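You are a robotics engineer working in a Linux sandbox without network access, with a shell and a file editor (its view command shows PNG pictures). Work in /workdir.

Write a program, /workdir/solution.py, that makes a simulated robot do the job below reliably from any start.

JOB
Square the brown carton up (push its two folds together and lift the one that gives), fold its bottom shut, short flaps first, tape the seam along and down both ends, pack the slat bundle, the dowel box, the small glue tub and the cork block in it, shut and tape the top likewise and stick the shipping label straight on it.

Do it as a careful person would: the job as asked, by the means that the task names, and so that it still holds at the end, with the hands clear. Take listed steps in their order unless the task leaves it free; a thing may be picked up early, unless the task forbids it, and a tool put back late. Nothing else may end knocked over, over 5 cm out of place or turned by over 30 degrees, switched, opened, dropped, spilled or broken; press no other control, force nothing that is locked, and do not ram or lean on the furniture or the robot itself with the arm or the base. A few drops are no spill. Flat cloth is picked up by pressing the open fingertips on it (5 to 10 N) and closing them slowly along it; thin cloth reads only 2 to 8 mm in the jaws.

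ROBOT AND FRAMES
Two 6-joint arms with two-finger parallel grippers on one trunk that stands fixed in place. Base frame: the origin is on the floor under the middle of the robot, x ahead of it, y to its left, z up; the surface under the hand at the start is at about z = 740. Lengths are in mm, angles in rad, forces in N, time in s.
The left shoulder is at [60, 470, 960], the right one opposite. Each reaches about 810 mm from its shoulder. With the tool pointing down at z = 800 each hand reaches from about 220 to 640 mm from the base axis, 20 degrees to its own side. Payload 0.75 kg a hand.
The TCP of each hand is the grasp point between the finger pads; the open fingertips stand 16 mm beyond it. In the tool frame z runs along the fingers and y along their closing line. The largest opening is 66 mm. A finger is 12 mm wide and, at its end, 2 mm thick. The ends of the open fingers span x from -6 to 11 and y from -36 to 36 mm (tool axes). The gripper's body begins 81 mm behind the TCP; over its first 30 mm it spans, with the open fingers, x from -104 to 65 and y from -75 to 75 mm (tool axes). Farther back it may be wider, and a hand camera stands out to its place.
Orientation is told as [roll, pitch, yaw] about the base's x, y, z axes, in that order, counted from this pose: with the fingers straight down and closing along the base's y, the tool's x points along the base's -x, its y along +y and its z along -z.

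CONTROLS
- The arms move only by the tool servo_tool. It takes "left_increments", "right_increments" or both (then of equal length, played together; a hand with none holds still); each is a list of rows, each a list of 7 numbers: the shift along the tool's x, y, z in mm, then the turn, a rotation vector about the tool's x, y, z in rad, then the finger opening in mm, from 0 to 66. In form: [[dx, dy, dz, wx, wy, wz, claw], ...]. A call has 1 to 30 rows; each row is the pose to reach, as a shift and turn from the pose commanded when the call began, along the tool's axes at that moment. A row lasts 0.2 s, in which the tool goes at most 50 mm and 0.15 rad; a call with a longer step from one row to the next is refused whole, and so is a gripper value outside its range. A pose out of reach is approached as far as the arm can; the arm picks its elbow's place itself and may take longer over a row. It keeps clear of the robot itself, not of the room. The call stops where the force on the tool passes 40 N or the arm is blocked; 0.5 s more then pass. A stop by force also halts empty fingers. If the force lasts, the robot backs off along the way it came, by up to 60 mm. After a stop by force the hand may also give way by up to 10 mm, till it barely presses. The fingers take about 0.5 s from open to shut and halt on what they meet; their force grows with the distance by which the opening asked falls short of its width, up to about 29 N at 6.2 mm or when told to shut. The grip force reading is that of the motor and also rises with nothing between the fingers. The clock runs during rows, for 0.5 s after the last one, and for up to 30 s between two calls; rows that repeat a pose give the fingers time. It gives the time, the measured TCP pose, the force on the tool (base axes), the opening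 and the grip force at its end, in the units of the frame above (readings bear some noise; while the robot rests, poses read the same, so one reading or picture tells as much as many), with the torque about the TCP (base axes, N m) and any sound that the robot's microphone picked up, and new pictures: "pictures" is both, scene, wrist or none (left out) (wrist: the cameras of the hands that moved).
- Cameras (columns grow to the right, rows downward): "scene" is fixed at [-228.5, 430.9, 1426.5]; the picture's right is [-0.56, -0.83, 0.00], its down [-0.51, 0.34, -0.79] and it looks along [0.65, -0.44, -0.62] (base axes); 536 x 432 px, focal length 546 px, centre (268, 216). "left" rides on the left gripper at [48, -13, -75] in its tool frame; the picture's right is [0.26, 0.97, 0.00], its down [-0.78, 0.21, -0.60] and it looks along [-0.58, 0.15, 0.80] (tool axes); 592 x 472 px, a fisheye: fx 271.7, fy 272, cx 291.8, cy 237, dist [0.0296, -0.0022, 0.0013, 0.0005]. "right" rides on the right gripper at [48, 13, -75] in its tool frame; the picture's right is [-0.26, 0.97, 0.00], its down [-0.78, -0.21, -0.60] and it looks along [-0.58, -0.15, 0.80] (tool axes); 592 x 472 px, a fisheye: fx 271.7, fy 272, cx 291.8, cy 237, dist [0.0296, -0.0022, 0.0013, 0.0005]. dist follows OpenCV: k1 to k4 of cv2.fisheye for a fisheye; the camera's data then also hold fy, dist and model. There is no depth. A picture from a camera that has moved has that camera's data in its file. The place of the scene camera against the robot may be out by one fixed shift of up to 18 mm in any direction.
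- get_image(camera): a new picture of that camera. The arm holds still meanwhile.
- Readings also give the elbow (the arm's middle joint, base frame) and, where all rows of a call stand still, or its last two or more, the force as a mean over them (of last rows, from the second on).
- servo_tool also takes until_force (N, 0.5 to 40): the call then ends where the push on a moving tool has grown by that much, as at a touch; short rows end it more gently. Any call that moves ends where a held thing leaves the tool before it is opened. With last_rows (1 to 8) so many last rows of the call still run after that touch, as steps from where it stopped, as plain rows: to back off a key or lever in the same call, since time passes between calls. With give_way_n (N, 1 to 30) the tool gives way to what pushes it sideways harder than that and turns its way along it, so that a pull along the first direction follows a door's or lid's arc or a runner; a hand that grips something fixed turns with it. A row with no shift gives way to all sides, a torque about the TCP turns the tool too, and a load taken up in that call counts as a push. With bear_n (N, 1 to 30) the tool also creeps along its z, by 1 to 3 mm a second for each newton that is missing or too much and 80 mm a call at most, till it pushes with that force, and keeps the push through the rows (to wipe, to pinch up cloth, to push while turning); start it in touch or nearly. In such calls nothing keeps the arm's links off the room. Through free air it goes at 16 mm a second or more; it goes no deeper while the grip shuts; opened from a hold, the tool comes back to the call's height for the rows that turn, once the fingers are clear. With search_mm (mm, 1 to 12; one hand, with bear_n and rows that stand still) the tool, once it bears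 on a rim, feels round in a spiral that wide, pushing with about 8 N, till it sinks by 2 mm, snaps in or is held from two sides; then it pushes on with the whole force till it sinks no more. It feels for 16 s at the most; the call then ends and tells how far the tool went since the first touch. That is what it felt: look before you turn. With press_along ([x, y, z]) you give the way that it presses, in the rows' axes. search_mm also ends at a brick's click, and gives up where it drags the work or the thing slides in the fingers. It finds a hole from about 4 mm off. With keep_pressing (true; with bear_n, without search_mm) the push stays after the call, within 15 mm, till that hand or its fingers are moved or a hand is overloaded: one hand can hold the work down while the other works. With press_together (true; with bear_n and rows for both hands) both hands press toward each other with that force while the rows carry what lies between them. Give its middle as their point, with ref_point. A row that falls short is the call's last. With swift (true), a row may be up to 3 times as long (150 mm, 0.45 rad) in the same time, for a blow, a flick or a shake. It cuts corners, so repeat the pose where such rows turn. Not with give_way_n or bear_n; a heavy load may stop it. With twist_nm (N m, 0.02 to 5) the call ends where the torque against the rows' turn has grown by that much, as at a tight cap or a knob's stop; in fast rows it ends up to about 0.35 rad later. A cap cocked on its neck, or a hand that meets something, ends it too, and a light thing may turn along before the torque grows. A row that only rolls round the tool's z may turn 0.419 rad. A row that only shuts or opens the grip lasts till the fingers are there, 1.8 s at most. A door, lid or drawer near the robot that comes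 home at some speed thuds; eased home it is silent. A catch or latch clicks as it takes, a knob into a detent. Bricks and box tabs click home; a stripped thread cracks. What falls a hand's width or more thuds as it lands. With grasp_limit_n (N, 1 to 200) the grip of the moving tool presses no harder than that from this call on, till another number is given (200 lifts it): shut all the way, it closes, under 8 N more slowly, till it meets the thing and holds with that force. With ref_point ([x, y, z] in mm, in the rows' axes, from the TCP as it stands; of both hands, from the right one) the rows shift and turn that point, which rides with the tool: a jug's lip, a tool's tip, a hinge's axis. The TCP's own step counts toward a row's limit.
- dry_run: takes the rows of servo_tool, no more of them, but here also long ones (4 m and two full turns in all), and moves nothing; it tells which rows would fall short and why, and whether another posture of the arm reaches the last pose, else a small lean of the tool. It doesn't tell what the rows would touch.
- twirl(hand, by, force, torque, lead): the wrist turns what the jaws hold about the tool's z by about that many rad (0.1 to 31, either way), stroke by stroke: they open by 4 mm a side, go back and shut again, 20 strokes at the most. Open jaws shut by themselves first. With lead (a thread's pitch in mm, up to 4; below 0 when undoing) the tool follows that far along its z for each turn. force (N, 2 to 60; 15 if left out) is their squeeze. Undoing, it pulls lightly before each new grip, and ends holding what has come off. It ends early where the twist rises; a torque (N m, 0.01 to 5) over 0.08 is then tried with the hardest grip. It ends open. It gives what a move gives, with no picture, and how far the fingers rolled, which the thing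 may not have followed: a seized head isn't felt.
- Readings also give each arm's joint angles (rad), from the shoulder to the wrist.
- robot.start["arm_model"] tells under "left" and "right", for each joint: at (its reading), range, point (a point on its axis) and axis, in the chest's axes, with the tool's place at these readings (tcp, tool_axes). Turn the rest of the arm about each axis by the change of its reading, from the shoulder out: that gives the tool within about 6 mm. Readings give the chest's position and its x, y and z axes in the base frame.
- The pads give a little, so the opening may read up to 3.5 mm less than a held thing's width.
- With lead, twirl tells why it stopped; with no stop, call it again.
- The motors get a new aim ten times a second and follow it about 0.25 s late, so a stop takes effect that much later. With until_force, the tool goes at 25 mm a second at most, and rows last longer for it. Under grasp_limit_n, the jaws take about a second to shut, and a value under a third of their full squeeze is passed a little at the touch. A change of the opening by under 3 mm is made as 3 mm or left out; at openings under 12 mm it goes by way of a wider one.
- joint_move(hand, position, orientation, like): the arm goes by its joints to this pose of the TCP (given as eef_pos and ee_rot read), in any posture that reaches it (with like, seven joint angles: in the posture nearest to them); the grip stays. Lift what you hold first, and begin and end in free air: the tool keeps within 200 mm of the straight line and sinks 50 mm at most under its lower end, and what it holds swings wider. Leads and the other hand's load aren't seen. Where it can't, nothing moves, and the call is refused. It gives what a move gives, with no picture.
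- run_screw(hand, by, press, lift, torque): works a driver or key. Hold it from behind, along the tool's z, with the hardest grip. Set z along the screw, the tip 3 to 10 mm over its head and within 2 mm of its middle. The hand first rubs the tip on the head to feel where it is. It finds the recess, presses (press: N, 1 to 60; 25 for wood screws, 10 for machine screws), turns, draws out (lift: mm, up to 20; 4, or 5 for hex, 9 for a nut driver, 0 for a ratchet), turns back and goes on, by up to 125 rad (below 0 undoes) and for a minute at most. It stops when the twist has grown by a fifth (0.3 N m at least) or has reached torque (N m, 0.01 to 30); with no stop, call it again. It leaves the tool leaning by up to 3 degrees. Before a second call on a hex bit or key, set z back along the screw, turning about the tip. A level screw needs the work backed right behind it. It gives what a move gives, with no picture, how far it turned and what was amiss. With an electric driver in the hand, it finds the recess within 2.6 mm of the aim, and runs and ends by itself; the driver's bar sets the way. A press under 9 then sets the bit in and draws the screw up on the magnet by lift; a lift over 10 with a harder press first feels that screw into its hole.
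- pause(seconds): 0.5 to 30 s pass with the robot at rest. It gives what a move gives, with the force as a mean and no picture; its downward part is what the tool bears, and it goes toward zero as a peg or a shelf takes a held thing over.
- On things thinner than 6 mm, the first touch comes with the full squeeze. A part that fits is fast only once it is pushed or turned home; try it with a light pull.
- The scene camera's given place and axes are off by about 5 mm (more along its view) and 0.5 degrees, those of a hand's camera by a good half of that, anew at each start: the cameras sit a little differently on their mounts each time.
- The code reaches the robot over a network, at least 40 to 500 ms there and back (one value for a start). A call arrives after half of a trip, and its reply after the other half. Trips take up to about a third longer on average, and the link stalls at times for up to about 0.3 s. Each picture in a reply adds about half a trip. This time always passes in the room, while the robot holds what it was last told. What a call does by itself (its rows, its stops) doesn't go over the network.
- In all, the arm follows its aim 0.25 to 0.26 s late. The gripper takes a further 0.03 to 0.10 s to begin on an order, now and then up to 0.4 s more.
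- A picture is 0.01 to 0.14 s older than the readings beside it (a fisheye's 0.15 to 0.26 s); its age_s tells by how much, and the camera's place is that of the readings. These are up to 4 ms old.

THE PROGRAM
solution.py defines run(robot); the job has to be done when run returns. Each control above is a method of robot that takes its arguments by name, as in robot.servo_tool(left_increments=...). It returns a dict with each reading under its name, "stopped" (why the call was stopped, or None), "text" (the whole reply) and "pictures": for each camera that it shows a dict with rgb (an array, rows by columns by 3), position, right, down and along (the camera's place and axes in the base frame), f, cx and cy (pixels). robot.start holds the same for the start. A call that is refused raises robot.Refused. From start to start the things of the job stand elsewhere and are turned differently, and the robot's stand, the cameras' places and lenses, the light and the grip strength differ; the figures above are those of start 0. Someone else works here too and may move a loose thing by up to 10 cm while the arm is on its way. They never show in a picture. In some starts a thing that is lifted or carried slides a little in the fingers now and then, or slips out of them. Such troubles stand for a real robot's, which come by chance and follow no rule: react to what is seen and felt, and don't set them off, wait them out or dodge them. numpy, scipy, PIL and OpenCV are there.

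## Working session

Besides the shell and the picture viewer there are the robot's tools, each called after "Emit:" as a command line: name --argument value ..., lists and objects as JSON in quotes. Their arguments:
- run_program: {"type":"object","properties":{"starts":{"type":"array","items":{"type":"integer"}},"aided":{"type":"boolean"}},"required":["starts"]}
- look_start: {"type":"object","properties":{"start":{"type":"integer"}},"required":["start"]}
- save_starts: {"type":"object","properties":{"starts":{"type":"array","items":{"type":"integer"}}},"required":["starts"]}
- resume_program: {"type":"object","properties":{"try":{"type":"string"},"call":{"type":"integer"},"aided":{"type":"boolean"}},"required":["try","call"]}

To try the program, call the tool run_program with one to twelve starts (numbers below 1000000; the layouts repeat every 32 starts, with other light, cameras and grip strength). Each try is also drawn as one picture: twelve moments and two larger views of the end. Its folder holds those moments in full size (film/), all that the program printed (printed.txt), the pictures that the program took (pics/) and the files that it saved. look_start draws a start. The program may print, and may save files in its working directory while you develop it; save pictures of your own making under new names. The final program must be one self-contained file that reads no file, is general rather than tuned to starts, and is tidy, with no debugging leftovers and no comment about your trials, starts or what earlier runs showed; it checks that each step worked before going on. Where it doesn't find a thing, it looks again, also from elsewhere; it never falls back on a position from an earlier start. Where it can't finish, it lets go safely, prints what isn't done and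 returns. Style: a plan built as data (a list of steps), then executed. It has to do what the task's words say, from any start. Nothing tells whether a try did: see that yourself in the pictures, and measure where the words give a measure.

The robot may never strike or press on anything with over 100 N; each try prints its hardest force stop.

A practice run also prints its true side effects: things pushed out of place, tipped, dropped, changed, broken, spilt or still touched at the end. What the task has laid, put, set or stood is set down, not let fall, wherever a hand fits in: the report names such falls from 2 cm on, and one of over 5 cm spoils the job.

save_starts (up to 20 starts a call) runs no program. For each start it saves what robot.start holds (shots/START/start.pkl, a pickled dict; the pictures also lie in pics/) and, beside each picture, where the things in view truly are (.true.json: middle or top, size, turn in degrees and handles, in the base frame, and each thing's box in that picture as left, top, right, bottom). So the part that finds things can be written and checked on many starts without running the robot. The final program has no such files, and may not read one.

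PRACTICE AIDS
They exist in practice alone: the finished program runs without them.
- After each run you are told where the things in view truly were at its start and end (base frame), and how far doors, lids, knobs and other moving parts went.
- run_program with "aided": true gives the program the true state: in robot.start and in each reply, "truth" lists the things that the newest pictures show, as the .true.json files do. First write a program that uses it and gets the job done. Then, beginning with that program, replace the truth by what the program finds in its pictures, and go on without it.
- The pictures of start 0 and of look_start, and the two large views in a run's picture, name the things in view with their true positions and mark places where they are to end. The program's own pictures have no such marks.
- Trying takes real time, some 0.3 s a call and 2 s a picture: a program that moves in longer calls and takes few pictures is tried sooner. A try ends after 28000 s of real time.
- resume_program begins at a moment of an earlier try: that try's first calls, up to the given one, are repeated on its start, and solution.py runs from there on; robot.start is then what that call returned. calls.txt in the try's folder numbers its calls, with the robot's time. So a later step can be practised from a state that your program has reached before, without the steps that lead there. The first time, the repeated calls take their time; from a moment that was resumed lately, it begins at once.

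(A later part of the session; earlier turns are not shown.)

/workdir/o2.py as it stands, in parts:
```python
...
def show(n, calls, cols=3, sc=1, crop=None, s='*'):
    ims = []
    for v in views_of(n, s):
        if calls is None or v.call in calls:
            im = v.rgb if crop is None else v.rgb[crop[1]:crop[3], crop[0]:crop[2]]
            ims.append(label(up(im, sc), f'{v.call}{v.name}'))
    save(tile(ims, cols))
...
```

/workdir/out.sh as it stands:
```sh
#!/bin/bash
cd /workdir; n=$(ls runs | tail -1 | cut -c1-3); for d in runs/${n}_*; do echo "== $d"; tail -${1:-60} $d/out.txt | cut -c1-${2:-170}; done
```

```bash
cd /workdir && cat src/g_sight.py; cat dev/devtools.py dev/rep.py; cat mk.sh f.py dc.sh
```

```text
# ---------------------------------------------------------------- seeing

# Log ratios of red to green and of green to blue in per cent, counted from those of the table. The robot is grey.
TINTS = dict(grey=(-8, -11), slate=(-20, -23), blue=(-36, -40), green=(-50, 14), mint=(-29, -3), table=(0, 0),
             tan=(5, 16), orange=(20, 48), red=(58, 0))
COLOURS = [*TINTS, "white"]
CARD = "tan orange"
TABLE_AREA = (490, 0), (340, 720)

# The height of each thing's middle over the table, and the boxes that it shows. A flat square stands for a disc.
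LOOKS = dict(
    leaflet=(4, [("white", (15, 0, 0), (30, 420, 0))]),
    carton=(0, [(CARD, (0, -75, 5), (241, 370, 10))]),
    gun=(29, [("red", (-88, -17, 0), (129, 20, 26)), ("red", (35, 8, 27), (74, 74, 0)),
              ("orange red", (35, 8, 24), (110, 110, 0))]),
    feeder=(75, [("white", (0, 0, 0), (76, 114, 0)), ("slate blue white", (0, 26, -38), (120, 118, 74))]),
    slat=(15, [("blue slate", (0, 0, 0), (42, 46, 30)), ("tan orange white blue slate", (0, 0, 0), (140, 46, 30))]),
    dowel=(17, [("green mint", (0, 0, 0), (85, 52, 34))]),
    tub=(17, [("red", (0, 0, 17), (55, 55, 0))]),
    cork=(14, [(CARD, (0, 0, 0), (90, 50, 28))]),
    label=(0, [("white", (0, 0, 0), (76, 114, 0))]))

# Places along and above the carton's middle that the tape has to cover: far wall, seam, near wall.
TAPE_TRACK = [(117, 8), (117, 32), *((x, 50) for x in np.linspace(93, -93, 7)), (-117, 32), (-117, 8)]


def shades_of(view):
    """For each pixel its two tints and its log brightness, in per cent."""
    red, green, blue = cv2.split(100 * np.log(cv2.GaussianBlur(view.rgb.astype(np.float32), (0, 0), 0.6) + 6))
    return cv2.merge([red - green, green - blue, green])


def sample(image, uv, how=cv2.INTER_LINEAR):
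    values = cv2.remap(image, uv.reshape(len(uv), -1, 2).astype(np.float32), None, how)
    return values.reshape(uv.shape[:-1] + image.shape[2:])


def ground_grid(middle, half, pitch):
    xs, ys = (np.arange(m - h, m + h, pitch) for m, h in zip(middle, half))
    return np.stack(np.meshgrid(xs, ys, TABLE, indexing="ij"), -1)[:, :, 0]


def table_tint(views, points):
    shades = np.array([sample(shades_of(view), view.project(points)) for view in views])
    return np.median(shades[shades[..., 2] > np.percentile(shades[..., 2], 95) - 45], 0)[:2]


def classify(view, tint):
    """Gives each pixel of the view the number of its colour."""
    view.shades = shades_of(view)
    tints = cv2.GaussianBlur(view.shades[..., :2], (0, 0), 0.8) - tint
    view.colours = np.argmin([((tints - t) ** 2).sum(2) for t in np.float32([*TINTS.values()])], 0).astype(np.uint8)
    view.colours[(view.colours < 2) & (view.shades[..., 2] > 505)] = COLOURS.index("white")
    view.colours[view.shades[..., 2] + view.shades[..., 0] < 350] = COLOURS.index("grey")
    return view


def among(colours, names):
    return np.array([colour in names.split() for colour in COLOURS])[colours]


def colour_map(views, grid, names, screens=()):
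    """For each point the share of the views that show one of these colours; near and steep views count most."""
    votes, total, screens = 0, 0, Solids(screens)
    for view in views:
        colours, sight = sample(view.colours, view.project(grid), cv2.INTER_NEAREST), view.eye - grid
        shown = (colours > 0) & ~screens.hide(grid.reshape(-1, 3), view.eye).reshape(colours.shape)
        weight = shown * (300 * sight[..., 2] / norm(sight) ** 2) ** 4
        votes, total = votes + weight * among(colours, names), total + weight
    return np.float32(votes / (total + 1e-4))


def search(views, looks, near=None, turns=(), screens=(), pitch=4.0):
    """The likeliest poses of a thing: anywhere on the table, or near a pose and turned from it by one of these."""
    height, parts = looks
    if near is None:
        grid, yaws = ground_grid(*TABLE_AREA, pitch), np.arange(-180, 180, 7.5)
    else:
        grid, yaws = ground_grid(near[:2, 3], (130 + parts[0][2][0],) * 2, pitch), heading(near[:, 0]) + turns
    scores = np.zeros((len(yaws), *grid.shape[:2]))
    for names, centre, size in parts:
        seen = colour_map(views, grid + (height + centre[2] + size[2] / 2) * Z, names, screens)
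        span = pitch * ((norm(vec(*centre[:2])) + norm(vec(*size[:2])) / 2 + 24) // pitch)
        around = ground_grid((pitch / 2, pitch / 2), (span + pitch / 2,) * 2, pitch)
        for score, yaw in zip(scores, yaws):
            local = (around @ rot(Z, yaw) - centre)[..., :2]
            out = norm(local) - size[0] / 2 if size[0] == size[1] else (abs(local) - vec(*size[:2]) / 2).max(2)
            inside, rim = out < 0, (out >= 0) & (out < 16)
            score += cv2.filter2D(seen, -1, inside / inside.sum() - rim / rim.sum(), borderType=cv2.BORDER_REPLICATE)
    for _ in range(3):
        k, i, j = np.unravel_index(scores.argmax(), scores.shape)
        if scores[k, i, j] > 0.12 * len(parts):
            yield planar(*grid[i, j, :2], yaws[k], TABLE + height)
        scores[:, norm(grid - grid[i, j]) < 40] = -1


def edge_pieces(size):
    """Pairs of points that cut the edges of a box, or the rim of a disc, into short pieces."""
    if size[0] == size[1]:
        lines = [np.array([size[0] / 2 * vec(cosd(a), sind(a), 0) for a in range(0, 361, 15)])]
    else:
        corners = np.unique(CORNERS * size, axis=0)
        lines = [np.linspace(a, b, int(np.sqrt(norm(a - b))))
                 for a, b in itertools.combinations(corners, 2) if (a != b).sum() == 1 and norm(a - b) > 12]
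    return np.concatenate([np.stack([line[:-1], line[1:]], 1) for line in lines])


def visible(view, points, solids):
    return view.frames(points) & ~solids.hide(points, view.eye) & (view.past_robot(points) > -8)


def find_edges(view, pieces, inner, names, blur):
    """Looks across the pieces for edges that have one of these colours on their inner side.

    Gives for each piece the direction across it, how far off its edge is, how sure that is and whether it is in view.
    """
    middles, ends = pieces.mean(1), view.project(pieces)
    across = unit(np.cross(pieces[:, 1] - pieces[:, 0], middles - view.eye))
    across *= np.where(((middles - inner) * across).sum(1) < 0, -1, 1)[:, None]
    stride = view.project(middles + across) - view.project(middles)
    step = np.maximum(0.9 / np.maximum(norm(stride), 0.01), blur / 4)[:, None]
    offsets = np.arange(-13, 14) * step
    uv = np.linspace(ends[:, 0], ends[:, 1], 5, axis=1)[:, None] + (offsets[..., None] * stride[:, None])[:, :, None]
    shades, colours = sample(view.shades, uv), sample(view.colours, uv, cv2.INTER_NEAREST)
    contrast = norm(np.median(shades[:, 2:] - shades[:, :-2], 2) * (1.5, 2, 1))
    before, peak, after = contrast[:, 1:-3], contrast[:, 2:-2], contrast[:, 3:-1]
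    offsets = offsets[:, 3:-3] + step * (after - before) / np.maximum(4 * peak - 2 * before - 2 * after, 1e-3)
    weights = (peak >= np.maximum(before, after)) * peak ** 4 / (peak ** 4 + 10.0 ** 4)
    open_view = (colours > 0) | (view.past_robot(middles) > 10)[:, None, None]
    weights *= among(colours[:, :-6], names).mean(2) * (0.15 + 0.85 * open_view[:, 6:].mean(2))
    weights *= np.exp(-0.5 * offsets ** 2 / (blur ** 2 + step ** 2))
    sure = weights.sum(1)
    shown = open_view[:, 9:18].mean((1, 2)) > 0.7
    return across / np.hypot(blur, step), (weights * offsets).sum(1) / (sure + 1e-6) / np.hypot(blur, step[:, 0]), sure, shown


def fit(views, model, spread, names, screens, blurs, start=0.0):
    """Moves the boxes that model(x) gives onto the edges in the views; x is expected within spread of zero.

    Gives a score, the share of the edges that were found, and x.
    """
    x, boxes = spread * 0 + start, model(spread * 0)
    local = [edge_pieces(size) for _, size in boxes]
    owner, local = np.repeat(range(len(boxes)), list(map(len, local))), np.concatenate(local)

    def place(x):
        boxes = model(x)
        T = np.array([T for T, _ in boxes])[owner]
        return local @ T[:, :3, :3].transpose(0, 2, 1) + T[:, None, :3, 3], T[:, :3, 3], boxes

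    for n, blur in enumerate(blurs):
        pieces, inner, boxes = place(x)
        middles, solids = pieces.mean(1), Solids([*boxes, *screens])
        if n % 4 == 0:
            motion = np.stack([place(x + e)[0].mean(1) - middles for e in np.eye(len(x))], -1)
        A, b, found, missed = np.diag(spread ** -2.0), -x / spread ** 2, 0, 0
        for view in views:
            k = visible(view, middles, solids)
            if k.any():
                across, off, sure, shown = find_edges(view, pieces[k], inner[k], names, blur)
                J = np.einsum("ni,nij->nj", across, motion[k])
                JW = J.T * sure / (sure + 0.3)
                A, b = A + JW @ J, b + JW @ off
                found, missed = found + np.minimum(sure, 1)[shown].sum(), missed + np.maximum(1 - sure, 0)[shown].sum()
        x = x + 1.2 * np.linalg.solve(A, b)
    return found - missed / 2 - 2 * np.log1p((x / spread) ** 2).sum(), found / (found + missed + 8), x


def colour_misses(views, boxes, names, screens):
    """For each box, how many of its points are seen in a colour other than its own, and how many are seen at all."""
    counts, screens = np.zeros((2, len(boxes))), Solids(screens)
    for i, ((T, size), own) in enumerate(zip(boxes, names)):
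        shares = [(0.3,) if side == min(size) else (-0.33, 0, 0.33) for side in size]
        points = apply(T, size * list(itertools.product(*shares)))
        for view in views:
            colours = sample(view.colours, view.project(points), cv2.INTER_NEAREST)
            colours = colours[((colours > 0) | (view.past_robot(points) > 10)) & visible(view, points, screens)]
            counts[:, i] += (~among(colours, own)).sum(), len(colours)
    return counts


def best(fits):
    return max(fits, key=lambda result: result[0], default=(0, 0, None))


def fit_thing(views, name, T, spread, screens=()):
    """The score, the share of edges found and the pose of the thing's best match near T."""
    def model(x):
        return [(T @ nudge(x) @ shift(*middle), vec(*size)) for _, middle, size in LOOKS[name][1]]

    names = [own for own, _, _ in LOOKS[name][1]]
    score, share, x = fit(views, model, spread, " ".join(names), screens, (6, 5, 4, 3, 2, 1.5, 1.2, 1.2))
    steep = [view for view in views if unit(view.eye - T[:3, 3]) @ T[:3, 2] > 0.55]
    wrong, seen = colour_misses(steep, model(x), names, screens)
    likely = (wrong < 0.7 * seen + 1).all()
    return score - 100 * (not likely), share * likely, T @ nudge(x)


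def fit_carton(views, carton, spread, screens=()):
    """Likewise for the carton; the spread is that of its place (3), attitude (3), corner and upper flaps (4)."""
    def varied(x):
        T = shift(carton.T[:3, 3]) @ nudge(x) @ pose(R=carton.T[:3, :3])
        return Carton(T, carton.corner + x[6], carton.flaps + np.r_[x[7:], np.zeros(4)])

    def fits(starts, blurs):
        for start in starts:
            score, share, x = fit(views, lambda x: varied(x).boxes(), spread, CARD, screens, blurs, start)
            wrong, _ = colour_misses(views, varied(x).boxes(), itertools.repeat(CARD + " white"), screens)
            yield score - 2 * wrong.sum(), share, x

    coarse, fine, each = (9, 7, 5, 4, 3, 2, 1.5, 1.5), (5, 3, 2, 1.5), np.eye(len(spread))
    match = best(fits([0], coarse))
    for i in np.flatnonzero(spread[:7] > 5):
        if match[1] < 0.55:
            match = best([match, *fits([match[2] + k * spread * each[i] for k in (-1.2, 1.2)], coarse)])
    for i in 7 + np.flatnonzero(spread[7:] > 5):
        changes = np.linspace(0, 90, 6) - carton.flaps[i - 7]
        starts = [match[2] + (change - match[2][i]) * each[i] for change in changes if abs(change) < 2.5 * spread[i]]
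        match = best([match, *fits(starts, fine)])
    return *match[:2], varied(match[2])


def tape_contrast(views, carton):
    """For each place of the tape's track, how much more orange it is than the card on either side of it."""
    points = apply(carton.T, [[(x, y, z) for y in (-54, -44, 44, 54, -10, 0, 10)] for x, z in TAPE_TRACK])
    contrast, solids = np.zeros(len(points)), Solids(carton.boxes())
    for view in views:
        uv = view.project(points)
        orange, shown = sample(view.shades, uv)[..., :2].sum(2), sample(view.colours, uv, cv2.INTER_NEAREST) > 0
        shown &= visible(view, points.reshape(-1, 3), solids).reshape(shown.shape)
        for i in np.flatnonzero(shown[:, :4].any(1) & shown[:, 4:].any(1)):
            card, tape = (np.median(orange[i, side][shown[i, side]]) for side in (slice(4), slice(4, 7)))
            contrast[i] = max(contrast[i], tape - card)
    return contrast

import pickle, os, glob, time, traceback
np.set_printoptions(precision=2, suppress=True, linewidth=200)
LOG = []; TRUTH = {}; DEV = dict(calls=0, quiet=True, time=0)
_call = Robot.call
def _devcall(self, control, **a):
    try: r = _call(self, control, **a)
    except Refusal as e:
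        print('  REFUSED', DEV['calls'], control, str(e)[:330 if DEV.get('ref') != str(e) else 20], np.round(a.get('like', 0), 2)); DEV['ref'] = str(e); raise
    DEV['calls'] += 1
    DEV['time'] = r.get('time', DEV['time'])
    for t in r.get('truth') or []: TRUTH[t['name']] = dict(t, seen=DEV['calls'])
    extra = [l for l in r['text'].split('\n') if not l.startswith(('left_', 'right_', 'time', 'chest', 'taken', 'stops so far', 'heard: rip', 'left joints', 'right joints'))]
    extra += [l for l in r['text'].split('\n') if l.startswith(('left_', 'right_')) and l.split(':')[0].split('_', 1)[1] not in ('eef_pos', 'ee_rot', 'contact_force', 'mean force', 'ft_torque', 'width', 'gripper_force', 'joint angles', 'elbow')]
    if extra or r['stopped']: print('  !', DEV['calls'], *[e.split('; the commanded')[0] for e in extra])
    if r['stopped'] and 'held thing' not in r['stopped']: st('   stop', *self.arms)
    return r
Robot.call = _devcall
_play = Robot.play
def _devplay(self, tracks, **o):
    before = {a.name: a.q for a in tracks}
    r = _play(self, tracks, **o)
    LOG.append(('play', DEV['calls'], {a.name: dict(q0=before[a.name], rows=np.array([x[0] for x in tracks[a]]), trim=a.trim.copy(), q=a.joints + a.offset, now=a.now, aim=a.aim, force=a.force, torque=a.torque, width=a.width, stopped=r) for a in tracks}))
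    return r
Robot.play = _devplay
_look = Robot.look
def _devlook(self, arm=None):
    v = _look(self, arm)
    LOG.append(('view', DEV['calls'], dict({k: x for k, x in vars(v).items() if k != 'arm'}, name=arm.name if arm else 'scene', truth=dict(TRUTH), step=DEV.get('step'), hands={a.name: (a.now, a.joints + a.offset, a.width) for a in self.arms})))
    return v
Robot.look = _devlook
def st(tag, *arms):
    for a in arms:
        print(f"{tag} #{DEV['calls']} {a.name[0]}", a.now[:3, 3].round(0), 'err', (a.now - a.aim)[:3, 3].round(1), np.degrees(rotvec(a.now @ inv(a.aim))).round(1), 'F', a.force.round(0), 'w', a.width, a.squeeze)
def tr(tag='', *more):
    o = []
    for n, t in TRUTH.items():
        if t['seen'] < DEV['calls']: continue
        if 'now' in t: o.append(''.join(w[0] for w in n.split()[2:]) + f"={t['now']:.0f}")
        elif n == 'brown carton' or any(m in n for m in more): o.insert(0, f"{n.split()[-1]} {t['centre']} yaw {t['yaw']} tilt {t['tilt']}")
    print('  T', tag, f"#{DEV['calls']}", ' '.join(o))
def dump_state(job):
    link = job.robot.link; job.robot.link = None
    try: s = pickle.dumps(_flat(job))
    finally: job.robot.link = link
    return s
def _flat(o, memo=None):
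    memo = {} if memo is None else memo
    if type(o).__name__ in globals() and hasattr(o, '__dict__') and type(o) is globals()[type(o).__name__]:
        if id(o) in memo: return ('@ref', id(o))
        memo[id(o)] = 1; return ('@obj', id(o), type(o).__name__, {k: _flat(v, memo) for k, v in vars(o).items()})
    if isinstance(o, dict): return ('@dict', [(_flat(k, memo), _flat(v, memo)) for k, v in o.items()])
    if isinstance(o, (list, tuple)): return ('@seq', type(o), [_flat(v, memo) for v in o])
    return o
def _unflat(o, memo):
    if not isinstance(o, tuple): return o
    if o[0] == '@ref': return memo[o[1]]
    if o[0] == '@dict': return {_unflat(k, memo): _unflat(v, memo) for k, v in o[1]}
    if o[0] == '@seq': return o[1](_unflat(v, memo) for v in o[2])
    x = memo[o[1]] = object.__new__(globals()[o[2]])
    for k, v in o[3].items(): x.__dict__[k] = _unflat(v, memo)
    return x
def checkpoint(job, name):
    pickle.dump((dump_state(job), DEV['calls'], dict(TRUTH), name), open(f"ck_{DEV['time']:.1f}_{job.robot.right.reading[0, 3]:.0f}.pkl", 'wb'))
    print(f"CK {name} call {DEV['calls']} t={DEV['time']:.0f}")
def restore(link):
    """job and the name of the last finished step, if this is a resumed try"""
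    for t in link.start.get('truth') or []: TRUTH[t['name']] = dict(t, seen=0)
    if link.start['time'] < 0.3: return None, None
    fs = [(abs(float(f.split('_')[-2]) + 1 - link.start['time']) // 1.6 + abs(float(f.split('_')[-1][:-4]) - link.start['right_eef_pos'][0]) // 2, -os.path.getmtime(f), f) for f in glob.glob('/workdir/runs/*/ck_*.pkl') if f.split('/')[-2].split('start')[1].split('_')[0] == os.getcwd().split('start')[1].split('_')[0]]
    f = min(fs); s, DEV['calls'], t, name = pickle.load(open(f[2], 'rb')); print('restored', f[2][14:], name, round(f[0], 2))
    for k, v in t.items(): TRUTH.setdefault(k, v)
    job = upgrade(_unflat(pickle.loads(s), {})); job.robot.link = link
    for a in job.robot.arms:
        a.read(link.start)
        for k in ('push', 'pushing'): a.__dict__.setdefault(k, np.zeros(3))
        a.__dict__.setdefault('cargo', np.zeros((0, 4))); a.__dict__.setdefault('synced', False)
    return job, name
def run_steps(link, make, steps):
    job, done = restore(link)
    if job is None: job = make(link)
    names = steps.split()
    try:
        for s in names[names.index(done) + 1 if done else 0:]:
            DEV['step'] = s; globals()[s](job); checkpoint(job, s)
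    except Failure as e: print('FAILURE', DEV['step'], e)
    except Exception: print(traceback.format_exc()[-900:])
    finally: pickle.dump(LOG, open('log.pkl', 'wb'))
import builtins
def print(*a, **k):
    with open('out.txt', 'a') as f: builtins.print(*a, file=f, **k)

NAMES = dict(slat='slat bundle', dowel='dowel box', tub='small glue tub', cork='cork block', gun='red tape gun', feeder='shipping label', label='shipping label')
FRAME = [np.eye(4)]
def true_pose(name):
    t = TRUTH[NAMES.get(name, name)]; return FRAME[0] @ pose(t['centre'], rot(Z, t['yaw']))
def fresh(name, n=2): return NAMES[name] in TRUTH and TRUTH[NAMES[name]]['seen'] >= DEV['calls'] - n
def explain(options, scenes, idle=None):
    tracks = []
    for arm, paths in options.items():
        rs = [rate(arm, p, scenes) for p in paths]; k = int(np.argmax([r[0] for r in rs])); m, qs = rs[k]; p = paths[k]
        print(arm.name, [round(max(-99, r[0])) for r in rs][:16])
        if qs is None:
            print('   ', [max([round(ease(arm, q)) for q in arm.postures(w[0])], default=None) for w in p]); continue
        print('  ease', [round(ease(arm, q)) for q in qs]); print('  dist', [round(s.clearance(arm_balls(arm, q, w[1]))) for q, w, s in zip(qs, p, itertools.cycle(scenes))])
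        d, n, B = min((s.distance(b[None]), n, tuple(b)) for n, (q, s) in enumerate(zip(qs, itertools.cycle(scenes))) for b in arm_balls(arm, q, 0)[len(FINGER_BALLS):]); print('  ball', round(d), n, np.round(B), apply(inv(arm.fk(qs[n])), B[:3]).round())
        tracks.append([loaded_balls(arm, q, w[1]) for q, w in zip(qs, p)])
    if idle and tracks: tracks.append([loaded_balls(idle, idle.q, idle.width)] * len(tracks[0]))
    if len(tracks) == 2: print('  hands', [round(d) for d in map(ball_distance, *tracks)])
def true_carton(since=3):
    fr = {n[13:]: t for n, t in TRUTH.items() if n.startswith('brown carton') and 'centre' in t and t['seen'] >= max(x['seen'] for x in TRUTH.values()) - since}
    sides = ['back', 'right', 'front', 'left']
    a = [180 - t['now'] if n == 'back wall' else t['now'] for n, t in fr.items() if n.endswith('wall')]
    names = [s + ' wall' if s != 'front' else '' for s in sides] + [f'{s} {e} flap' for e in ('bottom', 'top') for s in sides]
    c = Carton(np.eye(4), np.mean(a) if a else 90, [TRUTH.get('brown carton ' + n, {}).get('now', 0) for n in names[4:]])
    P = np.array([(T[:3, 3], apply(FRAME[0], fr[n]['centre'])) for n, (T, _) in zip(names, c.boxes()) if n in fr]); m = P.mean(0)
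    U, _, V = np.linalg.svd((P[:, 1] - m[1]).T @ (P[:, 0] - m[0])); R = U @ np.diag([1, 1, np.linalg.det(U @ V)]) @ V
    return c.changed(T=pose(m[1] - R @ m[0], R))
def nearest_telling(c, like): return min((c, c.turned_round(), c.turned_over(), c.turned_over().turned_round()), key=lambda k: gap(k.T, like.T)[1])
def I(a): return ' '.join(str(int(round(x))) for x in np.ravel(a))
def tell(c): return f"{I(c.T[:3, 3])} y{heading(c.T[:3, 0]):.0f} c{c.corner:.0f} [{I(c.flaps[:4])}]"
def safe(f):
    def g(*a):
        try: f(*a)
        except Exception as e: print('  ?', f.__name__, repr(e)[:60])
    return g
@safe
def report_all(job, views):
    print('\n  rise', job.robot.left.rise[2].round(1))
    if TRUTH:
        FRAME[0] = np.eye(4); ks = [k for k in job.things if NAMES.get(k) in TRUTH]
        P = np.array([(true_pose(k)[:2, 3], job.things[k][:2, 3]) for k in ks]); ok = norm(P[:, 0] - P[:, 1]) < 25; m = P[ok].mean(0); a, b = (P[ok] - m).transpose(1, 0, 2)
        R = rot(Z, np.degrees(np.arctan2((a[:, 0] * b[:, 1] - a[:, 1] * b[:, 0]).sum(), (a * b).sum())))
        job.frame = FRAME[0] = pose(np.r_[m[1], 0] - R @ np.r_[m[0], 0], R)
        print('  found', *[f"{k} {norm((job.things[k] - true_pose(k))[:2, 3]):.1f}" for k in ks])
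@safe
def report_carton(job, views, expected, result):
    s, share, c = result; o = f"  C#{DEV['calls']} {s:.0f} {share:.2f} {tell(c)}"
    LOG.append(('carton', DEV['calls'], dict(expected=[vars(e) for e in expected], got=vars(c), tints={v.arm.name if v.arm else 'scene': job.tints[v.arm] for v in views}, frame=FRAME[0])))
    if TRUTH:
        t = nearest_telling(true_carton(2), c); d = gap(t.T, c.T)
        o += f' e{d[0]:.1f}' if d[0] < 4 and d[1] < 2 and abs(t.corner - c.corner) < 3 and abs(t.flaps - c.flaps).max() < 7 else f' TRUE {tell(t)} {I(t.flaps[4:])} a{d[1]:.0f}'
    print(o)
@safe
def report_thing(job, name, score, share, T):
    o = f"  L#{DEV['calls']} {name} {score:.0f} {share:.2f} {I(T[:3, 3])} y{heading(T[:, 0]):.0f}"
    if TRUTH and fresh(name): G = true_pose(name); o += f" e {I((T - G)[:3, 3])} y{wrap(heading(T[:, 0]) - heading(G[:, 0]), 180) * (name != 'tub'):.0f}" + (' TILT' * (TRUTH[NAMES[name]]['tilt'] > 3))
    print(o)
@safe
def report_grip(job, arm, score, share, T):
    name, grip = job.held[arm]; N = arm.now @ job.first_grips[arm]; D = inv(N) @ T
    o = f"  G#{DEV['calls']} {name} {score:.0f} {share:.2f} d {I(D[:3, 3])} r {np.degrees(rotvec(D)).round(1)} w{arm.width}"
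    if TRUTH and fresh(name): o += f" true {I(apply(inv(N), true_pose(name)[:3, 3]))}"
    print(o)
@safe
def peek(job, name):
    if not TRUTH or 'DRY' in globals(): return
    job.robot.look(job.robot.right if job.held else job.robot.left); t = TRUTH[NAMES[name]]; G = true_pose(name)
    N = job.robot.right.now @ job.held[job.robot.right][1] if job.held else job.carton.T
    print('  P', name, fresh(name, 0), I(apply(inv(N), G[:3, 3])), 'yaw', round(wrap(heading(G[:, 0]) - heading(N[:, 0]), 360)), 'tilt', t['tilt'])
@safe
def rel(job, tag, *arms):
    if not TRUTH or 'DRY' in globals(): return
    R = job.carton.T[:3, :3]; job.robot.look(arms[0]); c = nearest_telling(true_carton(0), job.carton)
    print('  R', tag, *[I((a.now - a.aim)[:3, 3] @ R) + ';' for a in arms], tell(c))
def upgrade(job):
    FRAME[0] = getattr(job, 'frame', np.eye(4)); return job
def run(link):
    job, done = restore(link); job = job or Job(link); n0, k0 = map(int, done.split()[0].split('.')) if done else (0, -1)
    def wrapped(n, k, step):
        def f(job):
            DEV['step'] = getattr(step, '__name__', None) or step.keywords['name']; c = DEV['calls']; step(job)
            if DEV['calls'] > c: checkpoint(job, f"{n}.{k} {DEV['step']}")
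        return f
    try:
        for n, (title, steps) in list(enumerate(PLAN))[n0:STOP]:
            steps = [wrapped(n, k, s) for k, s in enumerate(steps)]
            if not any(succeeds(job, title, [wrapped(n, -1, start_afresh)] + steps if attempt else steps[(k0 + 1) * (n == n0):]) for attempt in range(TRIES)):
                succeeds(job, 'let go', [let_go_of_all, put_back]); print('NOT DONE', title); break
        else: print('ALL DONE', round(time.process_time()))
    except Exception: print('CRASH', traceback.format_exc()[-900:])
    finally: pickle.dump(LOG, open('log.pkl', 'wb'))
#!/bin/bash
cd /workdir; cat src/*.py dev/devtools.py $(for f in "$@"; do echo dev/$f.py; done) > solution.py; python3 -m py_compile solution.py
"""f.py [run] [start] : compact view of out.txt files (anomalies only; A=1 for all)"""
import sys, glob, os, re
n = int(sys.argv[1]) if len(sys.argv) > 1 else max(int(d[:3]) for d in os.listdir('/workdir/runs'))
skip = os.environ.get('SKIP', '').split(',')
for d in sorted(glob.glob(f"/workdir/runs/{n:03d}_start{sys.argv[2] if len(sys.argv) > 2 else '*'}")):
    o = ['\n==' + d[14:]]
    for l in open(d + '/out.txt'):
        l = re.sub(r' +', ' ', re.sub(r'array|np.float64|[][()]', '', l)).strip().replace('. ', ' '); w = l.split()
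        if not w or w[0].split('#')[0] in skip: continue
        if not os.environ.get('A'):
            if w[0] == 'pick' and float(w[1]) > -0.5 or w[0] in ('rise', 'style') or l == 'slide 130' or 'heard: snap' in l: continue
            if w[0] == 'F' and min(map(float, w[2::3])) > .35: continue
            if w[0] == 'found' and max(map(float, w[2::2])) < 3: continue
            if w[0][:2] == 'C#' and 'TRUE' not in l and float(w[2]) > .42: continue
            if w[0][:2] == 'L#' and float(w[3]) > .4 and 'TILT' not in l and ('e' not in w or max(abs(int(x.strip('y'))) for x in w[w.index('e') + 1:]) < 4): continue
        if w[0] == 'CK': l = f"<{w[2]} {w[4]}>"
        o.append(l.replace('rip, ', 'r').replace('rip', 'r').replace('stopped in row', 'row')[:300])
    print(o[0]); print('; '.join(o[1:]))
#!/bin/bash
/workdir/da.sh "$@" | sed 's/slide 130//; s/style [0-9]* [0-9]*//g; s/ (array([^)]*), [-0-9]*)//g; s/  */ /g' | awk '{o=$1; for(i=2;i<=NF;i++) if ($i !~ /^[0-9]+$/ || $i<2) o=o" "$i; print o}' | sed 's/\( |[0-9]*:\)* |/ |/g' | cut -c1-220
```

```bash
cd /workdir && cat o2.py ct.py sub.py o.sh py; ls runs | tail -12; ls runs/089_start34 | head -30; df -h . | tail -1
```

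```text
import glob, pickle, os, json, sys
for f in sorted(glob.glob('/workdir/src/*.py')): exec(compile(open(f).read(), f, 'exec'))
np.set_printoptions(precision=2, suppress=True, linewidth=200)
def shot(s):
    d = pickle.load(open(f'/workdir/shots/{s}/start.pkl', 'rb')); th = {}
    for c in ['scene', 'left', 'right']:
        for t in json.load(open(f'/workdir/shots/{s}/pics/000_{c}.true.json'))['things']: th.setdefault(t['name'], dict(t))
    return d, th
def rundir(n=None, s='*'):
    if n is None: n = max(int(d.split('_')[0]) for d in os.listdir('/workdir/runs'))
    return sorted(glob.glob(f"/workdir/runs/{int(n):03d}_start{s}") or glob.glob(f"/workdir/runs/{int(n):03d}_*"))[0]
def runlog(n=None, s='*'): return pickle.load(open(rundir(n, s) + '/log.pkl', 'rb'))
def save(im, n='a'): cv2.imwrite(f'/workdir/v/{n}.png', im[..., ::-1] if im.ndim == 3 else im)
def tile(ims, cols):
    H=max(i.shape[0] for i in ims); W=max(i.shape[1] for i in ims); cols=min(cols,len(ims)); rows=(len(ims)+cols-1)//cols
    M=np.zeros((rows*H,cols*W,3),np.uint8)
    for k,i in enumerate(ims): M[k//cols*H:k//cols*H+i.shape[0],k%cols*W:k%cols*W+i.shape[1]]=i if i.ndim==3 else i[...,None]
    return M
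_d = shot(15)[0]; LA, RA = Arm('left', _d), Arm('right', _d)
def views_of(n=None, s='*'):
    out = []
    for k, c, d in runlog(n, s):
        if k == 'view':
            v = object.__new__(View); v.__dict__.update(d); v.call = c; v.arm = {'left': LA, 'right': RA}.get(v.name); out.append(v)
    return out
def label(im, t):
    im = np.ascontiguousarray(im).copy(); cv2.putText(im, str(t), (3, 14), 0, .5, (255, 255, 0), 1); return im
def panels(T, wall=2, flaps={}):
    """dict name -> (pose, size) ; pose origin at panel centre"""
    out = {}; t = 3.5
    P = T @ shift(-110, 0, t / 2)
    for name, w, a in (('f', 220, wall), ('r', 150, 180 - wall), ('b', 220, wall), ('l', 150, 0)):
        M = P @ shift(w / 2, 0, -t / 2); h = 45.5 if w == 220 else 42
        out[name + 'w'] = (M, vec(w, 2 * h, t))
        for e, s in (('b', -1), ('t', 1)):
            out[name + e + 'f'] = (M @ shift(0, s * h, 0) @ turn(X, s * flaps.get(name + e + 'f', 0)) @ shift(0, s * 37.5, 0), vec(w - 6, 75, t))
        P = P @ shift(w, 0, 0) @ turn(Y, -a)
    return out
def draw_box(im, v, T, size, col=(0, 255, 0), sc=1):
    c = np.array([[x, y, z] for x in (-.5, .5) for y in (-.5, .5) for z in (-.5, .5)]) * size
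    for i in range(8):
        for k in (1, 2, 4):
            if not i & k:
                p = (v.project(apply(T, np.linspace(c[i], c[i | k], 12))) + .5) * sc - .5
                cv2.polylines(im, [np.clip(p * 16, -1e6, 1e6).astype(np.int32)], False, col, 1, cv2.LINE_AA, 4)
def up(im, sc): return cv2.resize(im, None, fx=sc, fy=sc, interpolation=cv2.INTER_CUBIC if sc > 1 else cv2.INTER_AREA)
def show(n, calls, cols=3, sc=1, crop=None, s='*'):
    ims = []
    for v in views_of(n, s):
        if calls is None or v.call in calls:
            im = v.rgb if crop is None else v.rgb[crop[1]:crop[3], crop[0]:crop[2]]
            ims.append(label(up(im, sc), f'{v.call}{v.name}'))
    save(tile(ims, cols))
def rectify(v, T, x0, x1, y0, y1, sc=3, grid=20):
    xs, ys = np.arange(x0, x1, 1 / sc), np.arange(y1, y0, -1 / sc)
    G = np.stack([*np.meshgrid(xs, ys), np.zeros((len(ys), len(xs)))], -1)
    uv = v.project(apply(T, G)).astype(np.float32); im = cv2.remap(v.rgb, uv[..., 0], uv[..., 1], cv2.INTER_CUBIC)
    if grid:
        for x in range(int(np.ceil(x0 / grid)) * grid, int(x1), grid):
            cv2.putText(im, str(x), (int((x - x0) * sc) - 8, 10), 0, .35, (255, 255, 0), 1)
            for y in range(int(np.ceil(y0 / grid)) * grid, int(y1), grid):
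                cv2.circle(im, (int((x - x0) * sc), int((y1 - y) * sc)), 1, (0, 255, 0), -1)
                cv2.putText(im, str(y), (0, int((y1 - y) * sc) + 4), 0, .35, (255, 255, 0), 1)
    return im
def explain(options, scenes):
    """what limits each arm's best path, and the hand-hand distance"""
    tracks = []
    for arm, paths in options.items():
        rs = [rate(arm, p, scenes) for p in paths]; k = int(np.argmax([r[0] for r in rs])); m, qs = rs[k]; p = paths[k]
        print(arm.name, [round(max(-99, r[0])) for r in rs])
        if qs is None:
            for n, w in enumerate(p): print('   ', n, [(q.round(1).tolist(), round(ease(arm, q))) for q in arm.postures(w[0])])
            continue
        print('  ease', [round(ease(arm, q)) for q in qs]); print('  dist', [round(s.distance(arm_balls(arm, q, 0)[len(FINGER_BALLS):])) for q, s in zip(qs, itertools.cycle(scenes))])
        tracks.append([loaded_balls(arm, q, w[1]) for q, w in zip(qs, p)])
    if len(tracks) == 2: print('  hands', [round(d) for d in map(ball_distance, *tracks)])
from o2 import *
def groups(run, s):
    L = runlog(run, s); vs = {v.call: v for v in views_of(run, s)}
    for v in vs.values():
        if getattr(v, 'robot_balls', None) is None:
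            b = [arm_balls(a, *v.hands[a.name][1:]) for a in (LA, RA)]; T, _, w = v.hands['right']
            v.robot_balls = np.concatenate(b + [placed(T @ inv(GUN_HOLD), GUN_BALLS)] * int(20 < w < 25 and v.step in ('tape_seam', 'put_back', 'take_gun', 'return_gun', 'make_room')))
    groups.views = vs
    for k, n, d in L:
        if k == 'carton':
            yield n, d, lambda n=n, d=d: [classify(vs[c], d['tints'][vs[c].name]) for c in (n - 2, n - 1, n)]
def crop(v, c, cs=(), size=330):
    uv = v.project(c.T[:3, 3] + 20 * Z).astype(int); r = 100 if v.arm is None else 220; im = up(v.rgb, 2)
    for k, col in zip(cs, ((0, 255, 0), (255, 0, 255))):
        for T, s in k.boxes()[4:8]: draw_box(im, v, T, s, col, 2)
    uv = np.clip(uv, r, np.array(v.rgb.shape[1::-1]) - r)
    return cv2.resize(cv2.getRectSubPix(im, (4 * r, 4 * r), tuple(map(float, 2 * uv))), (size, size), interpolation=cv2.INTER_AREA)
def sub(f,a,b,n=None):
    f='/workdir/'+f; s=open(f).read(); assert a in s,(f,a); open(f,'w').write(s.replace(a,b))
def cut(f,a,b,new):
    """replace from the start of a up to (not including) b; b None = end of file"""
    f='/workdir/'+f; s=open(f).read(); i=s.index(a); j=s.index(b,i+1) if b else len(s); open(f,'w').write(s[:i]+new+s[j:])
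#!/bin/bash
/workdir/out.sh ${1:-40} 400 | sed 's/array//g; s/[][()]//g; s/\.,//g; s/\. / /g; s/-0 /0 /g; s/np.float64//g; s/  */ /g' | cut -c1-${2:-170}
#!/bin/bash
cd /workdir; PYTHONPATH=$PYTHONPATH:/workdir exec python3 "$@"
085_start9
086_start5
087_start0
088_start0
089_start32
089_start33
089_start34
089_start35
089_start36
089_start37
089_start38
089_start39
calls.txt
ck_187.3_368.pkl
ck_258.9_352.pkl
ck_313.0_366.pkl
ck_358.8_438.pkl
ck_413.5_328.pkl
ck_431.2_317.pkl
ck_461.8_490.pkl
ck_592.3_435.pkl
ck_608.3_490.pkl
ck_630.3_525.pkl
ck_639.2_366.pkl
ck_683.1_320.pkl
ck_69.0_372.pkl
ck_697.5_366.pkl
ck_745.9_369.pkl
ck_791.8_369.pkl
ck_833.0_369.pkl
ck_877.3_369.pkl
ck_908.1_357.pkl
ck_947.2_437.pkl
film
film.png
log.pkl
out.txt
pics
printed.txt
solution.py
/dev/vda        252G  8.3G   73G  11% /
```

```bash
cd /workdir && for s in 34 39; do echo == $s; awk '/CK 8/{f=1} f' runs/089_start$s/out.txt | cut -c1-200 | head -50; done
```

```text
== 34
CK 8.0 cork call 482 t=877
  pick 19.9 r2
  C#488 234 0.62 387 32 789 y-29 c93 [0 0 1 3] e2.2
  C#494 123 0.54 389 -13 789 y-31 c93 [0 -1 2 4] e2.1
  C#501 159 0.56 392 -63 789 y-33 c93 [1 -1 0 2] e3.2
CK 9.1 slide_to_work call 501 t=908
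  pick 6.3 l0 r1
  C#510 173 0.56 393 -66 789 y-32 c92 [0 0 1 0] e1.5
  C#516 141 0.65 393 -65 789 y-31 c92 [0 97 3 55] e1.5
CK 9.2 fold_short_flaps call 516 t=947
  pick 5.1 l0
  C#521 180 0.66 393 -66 788 y-31 c92 [-1 97 1 55] e1.5
  C#527 86 0.62 395 -57 787 y-32 c91 [0 96 38 96] TRUE 394 -61 787 y-33 c92 [0 99 38 99] 90 90 90 90 a2
  C#532 -123 0.27 410 -34 787 y-41 c92 [-7 92 22 57] TRUE 388 -26 825 y-38 c92 [0 104 2 48] 90 90 90 90 a22
Trying to shut and tape the top: the carton is not where it should be.
  pick 20.0 l0
  pick 20.0 r0
  C#550 -57 0.34 292 2 789 y-45 c89 [1 63 23 6] TRUE 291 -1 835 y-46 c92 [0 62 2 46] 90 90 90 90 a29
Trying to shut and tape the top: the carton is not where it should be.
NOT DONE shut and tape the top
== 39
CK 8.0 cork call 479 t=846
  pick 19.9 r2
  C#484 235 0.58 388 31 789 y-28 c92 [-1 0 0 0] e2.2
  C#490 181 0.57 389 -16 788 y-30 c92 [-1 0 0 0] e1.3
  C#497 211 0.58 393 -67 789 y-32 c92 [0 -1 1 0] e2.3
CK 9.1 slide_to_work call 497 t=872
  pick 6.3 l0 r1
  C#505 231 0.58 394 -67 788 y-32 c93 [0 0 0 -1] e1.2
  C#511 162 0.64 395 -65 789 y-31 c92 [0 98 -1 56] e1.7
CK 9.2 fold_short_flaps call 511 t=908
  pick 5.0 l0
  C#516 325 0.73 394 -65 789 y-31 c92 [0 99 0 56] e2.3
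  C#522 142 0.67 393 -63 788 y-34 c93 [0 97 38 97] e2.1
  C#527 -79 0.35 410 -43 796 y-37 c94 [5 100 13 57] TRUE 386 -30 827 y-37 c92 [-1 104 3 49] 90 90 90 90 a23
Trying to shut and tape the top: the carton is not where it should be.
  pick 20.0 l0
  pick 20.0 r0
  C#546 -103 0.28 293 4 783 y-47 c96 [84 40 94 98] TRUE 285 2 838 y-44 c92 [-1 63 1 46] 90 90 90 90 a31
Trying to shut and tape the top: the carton is not where it should be.
NOT DONE shut and tape the top
```

```bash
cd /workdir && rm -f v/a.png && cat > /tmp/a.py <<'E'
from o2 import *
show(89, [520,521,522,525,526,527], cols=3, sc=0.8, s=39)
E
./py /tmp/a.py; sed -n 515,530p runs/089_start39/calls.txt | cut -c1-200; for s in 35 38; do awk '/CK 9.2/{f=1} /CK 9.4/{f=0} f' runs/089_start$s/out.txt; done;  awk '/CK 9.2/{f=1} /CK 9.4/{f=0} f' runs/085_start9/out.txt
```

```text
515 915.8 s get_image
516 916.0 s get_image
517 923.0 s servo_tool
518 927.2 s servo_tool
519 942.8 s pause
520 942.8 s get_image
521 943.0 s get_image
522 943.1 s get_image
523 950.1 s servo_tool
524 951.3 s servo_tool
525 951.4 s get_image
526 951.5 s get_image
527 951.6 s get_image
528 965.4 s servo_tool
529 966.6 s servo_tool
530 968.4 s servo_tool
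CK 9.2 fold_short_flaps call 475 t=897
  pick 5.1 l0
  C#480 253 0.68 392 -63 789 y-32 c93 [0 97 0 54] e1.8
  C#486 120 0.67 392 -61 789 y-33 c92 [1 97 37 96] e2.0
  C#491 264 0.72 392 -60 789 y-34 c93 [0 98 10 65] e2.0
CK 9.3 tuck_front_flap call 491 t=941
  pick 16.3 l0
  C#496 212 0.74 392 -60 789 y-34 c92 [0 98 10 64] e1.5
  C#502 163 0.68 392 -59 788 y-34 c93 [33 89 14 93] e0.6
  pick 19.5 r1
  C#511 166 0.69 392 -59 788 y-34 c94 [33 89 13 94] e1.5
  C#516 138 0.72 392 -60 788 y-34 c93 [34 90 91 90] e1.2
CK 9.2 fold_short_flaps call 535 t=1079
  pick 5.3 l0
  C#540 230 0.63 391 -63 789 y-32 c91 [2 100 -2 55] e2.2
  C#546 155 0.68 390 -60 788 y-35 c93 [2 98 38 96] e1.1
  C#551 250 0.65 391 -52 789 y-38 c90 [2 99 6 59] e2.3
CK 9.3 tuck_front_flap call 551 t=1126
  pick 16.2 l0
  C#557 198 0.64 390 -51 789 y-38 c91 [1 99 7 59] e1.8
  C#563 118 0.66 389 -52 788 y-37 c91 [31 79 8 92] e2.3
  pick 19.5 r1
  C#572 80 0.61 389 -52 789 y-38 c92 [31 78 8 92] e2.0
  ! 573 stopped in row 10 (left hand): the held thing left the tool
  C#580 76 0.66 392 -47 789 y-35 c90 [32 90 90 90] e2.5
CK 9.2 fold_short_flaps call 493 t=873
  pick 5.2 l0
  C#499 166 0.64 391 -68 788 y-31 c92 [-1 93 1 57] e2.2
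  C#505 44 0.57 392 -62 788 y-32 c92 [-1 95 40 96] e1.3
  C#510 165 0.64 391 -58 788 y-35 c92 [0 95 6 49] e1.4
CK 9.3 tuck_front_flap call 510 t=916
  pick 16.2 l0
  C#514 221 0.71 390 -57 789 y-35 c93 [0 95 7 48] e1.9
  ! 517 stopped in row 6 (left hand): the held thing left the tool
  C#523 -4 0.57 390 -53 788 y-34 c92 [33 77 10 90] TRUE 390 -54 787 y-35 c93 [32 88 9 89] 90 90 90 90 a1
  pick 19.5 r1
  C#532 67 0.64 390 -53 788 y-33 c91 [33 78 9 90] TRUE 390 -54 787 y-35 c93 [32 88 9 89] 90 90 90 90 a2
  C#537 44 0.57 390 -54 788 y-33 c92 [33 90 88 90] e0.7
```

View /workdir/v/a.png

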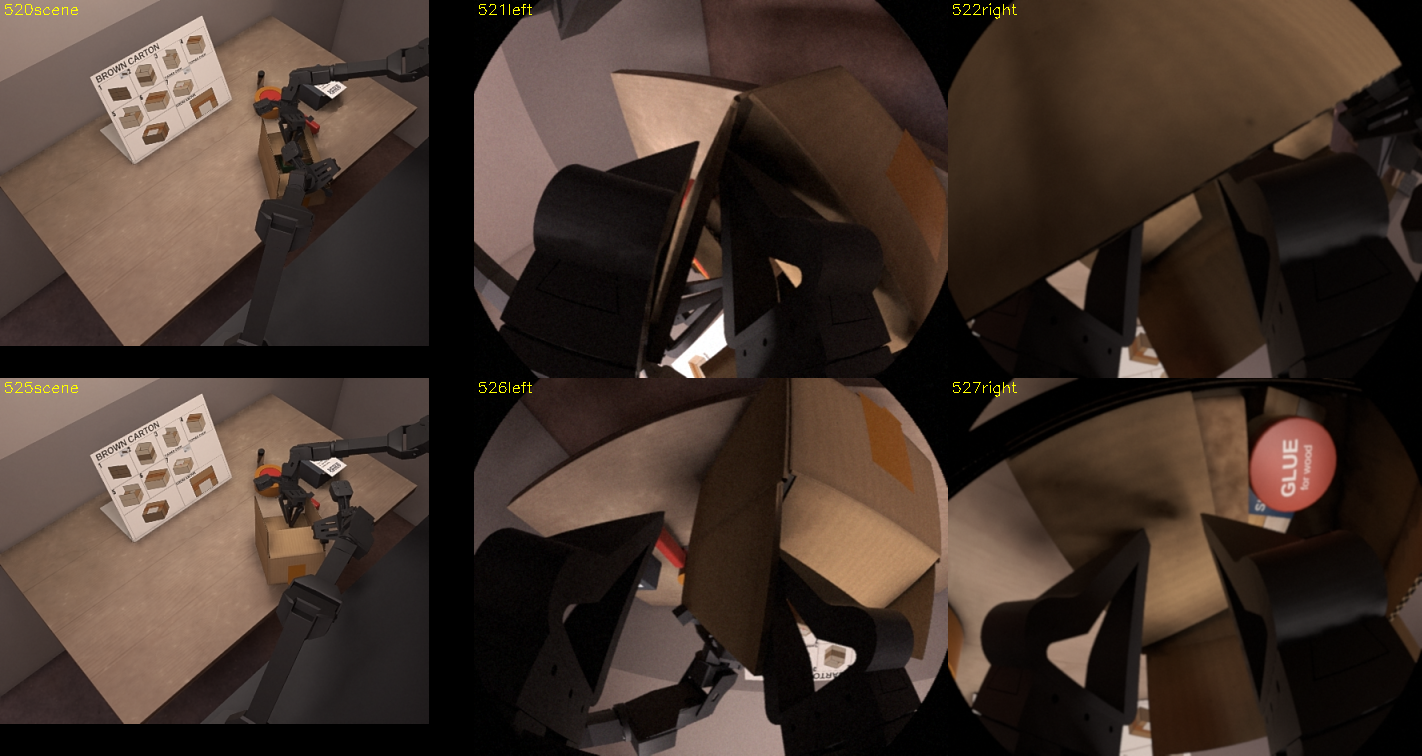

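```bash
cd /workdir; awk '/CK 9.9/{f=1} f' runs/089_start35/out.txt | cut -c1-220; echo ==36; awk '/CK 3.5/{f=1} f' runs/089_start36/out.txt | grep -v '^  s ' | cut -c1-220
```

```text
CK 9.9 check_tape call 626 t=1192
CK 10.0 park call 628 t=1203
  L#630 feeder 76 0.59 394 -425 815 y-65 e -1 -1 0 y-0
  pick 9.5 r6
  L#635 feeder 58 0.57 394 -425 816 y-65 e -1 -1 1 y0
  pick 20.0 r0
  feeder [9.] [9.]
CK 10.1 take_label call 648 t=1232
  pick 20.0 l0
  pick 11.9 r1
  C#657 166 0.59 391 -59 788 y-34 c92 [89 90 90 90] e1.2
  label 0.37 -62 -36 -3 -1 -2 -4
  ! 666 stopped in row 7 (right hand): the held thing left the tool
Trying to stick the label on: stopped in row 7 (right hand): the held thing left the tool; the commanded pose is now the measured one.
  pick 20.0 l0
  pick 20.0 r0
  C#685 -106 0.28 341 -188 787 y-1 c75 [91 112 91 73] TRUE 360 -147 787 y-30 c93 [90 90 90 90] 90 90 90 90 a29
Trying to stick the label on: the carton is not where it should be.
  pick -5.5 r0
right [-5]
  ease [27, 38, 21]
  dist [6, -6, 83]
  ball 30 1 [ 433. -568.  782.   12.] [-15. -64. -93.]
  hands [571, 563, 515]
Trying to let go: the hands cannot get there.
NOT DONE stick the label on
==36
CK 3.5 fold_back_flap call 179 t=383
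  L#181 gun 25 0.63 482 -299 769 y3
  pick 7.2 r0
  L#186 gun 102 0.77 483 -299 769 y4 e 0 0 0 y1
  grip gun 21.7 32.9 [-0.4 -0.6 -0.8]
CK 3.6 take_gun call 190 t=414
  pick 20.0 r0
  C#199 201 0.73 389 -66 862 y-34 c87 [91 90 90 90] e0.6
  G#201 gun 52 0.59 d 2 1 0 r [-0.8  0.7 -0. ] w21.7 true 0 -1 1
  C#210 195 0.74 389 -65 862 y-34 c87 [92 90 90 90] e0.9
  G#212 gun 54 0.65 d 1 3 1 r [ 0.2  1.8 -1.2] w21.7 true 0 -1 0
  C#219 132 0.63 389 -66 860 y-34 c88 [92 90 90 90] e0.9
  G#221 gun 51 0.64 d 2 3 0 r [ 0.3  1.2 -1.2] w21.7 true 0 -1 -1
  ! 223 heard: snap, rip, rip, rip
  pick 20.0 l0
  C#231 246 0.72 390 -64 861 y-34 c88 [90 90 91 90] e0.6
  C#236 234 0.71 390 -65 861 y-34 c88 [90 90 91 90] e1.0
  G#238 gun 56 0.64 d 2 1 0 r [0.2 1.  0.2] w21.7 true 0 -1 0
  C#249 113 0.55 391 -65 860 y-34 c89 [91 90 90 90] e2.1
  G#251 gun 48 0.55 d 3 2 -2 r [0.4 0.8 0.6] w21.7 true 0 -3 0
  ! 257 heard: snap
CK 3.7 tape_seam call 260 t=560
  pick 10.0 r0
  G#263 gun 107 0.76 d 2 1 -5 r [-0.2  4.5  1. ] w21.7 true 2 0 -2
  ! 264 stopped in row 9 (right hand): the held thing left the tool
Trying to shut and tape the bottom: stopped in row 9 (right hand): the held thing left the tool; the commanded pose is now the measured one.
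  pick 20.0 l0
  pick 20.0 r0
  C#286 328 0.61 391 -63 862 y-33 c87 [91 84 62 80] TRUE 392 -63 861 y-32 c88 [90 90 90 90] 1 0 1 0 a1
  L#289 gun 95 0.68 477 -321 769 y12
  L#289 dowel 46 0.79 461 383 756 y-79 e 2 0 -1 y-1
  L#289 feeder 42 0.48 473 -456 812 y-86 e 0 -1 -3 y-0
  L#289 slat 134 0.67 560 288 755 y46 e 0 0 0 y1
  L#289 tub 38 0.74 582 444 757 y-168 e 0 -1 0 y0
  L#289 cork 80 0.68 703 353 755 y-101 e 0 -1 1 y-0
CK 3.-1 start_afresh call 289 t=609
  pick 20.0 r0
  C#295 213 0.58 391 -64 860 y-33 c87 [91 84 63 81] TRUE 392 -63 861 y-32 c88 [90 90 90 90] 1 0 1 0 a1
  C#300 258 0.67 392 -63 861 y-33 c88 [94 90 90 90] e0.1
CK 3.4 fold_front_flap call 300 t=633
  pick 20.0 l0
  pick 19.2 r25
  C#311 270 0.58 391 -64 861 y-33 c87 [89 90 89 90] e0.3
  tape 34 45 80 77 75 76 72 69 56 79 77
CK 3.5 fold_back_flap call 311 t=651
  L#313 gun 57 0.67 479 -322 766 y13 e 2 2 -3 y1
  pick 2.0 r6
  L#319 gun 76 0.74 479 -322 768 y13 e 1 1 -1 y0
  grip gun 21.7 33.1 [-2.1  2.  -1.2]
CK 3.6 take_gun call 331 t=689
  pick 20.0 l0
  C#336 234 0.63 392 -64 861 y-33 c88 [88 90 87 90] e0.5
  pick 20.0 r0
  REFUSED 342 servo_tool row 1 steps farther than a row can; nothing moved 0
Trying to shut and tape the bottom: row 1 steps farther than a row can; nothing moved.
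  pick 10.0 r0
  G#353 gun 97 0.75 d 4 1 -6 r [0.5 9.7 0.7] w21.7 true 3 0 -5
  down -5 0 -2 | 4 1 2
NOT DONE shut and tape the bottom
```

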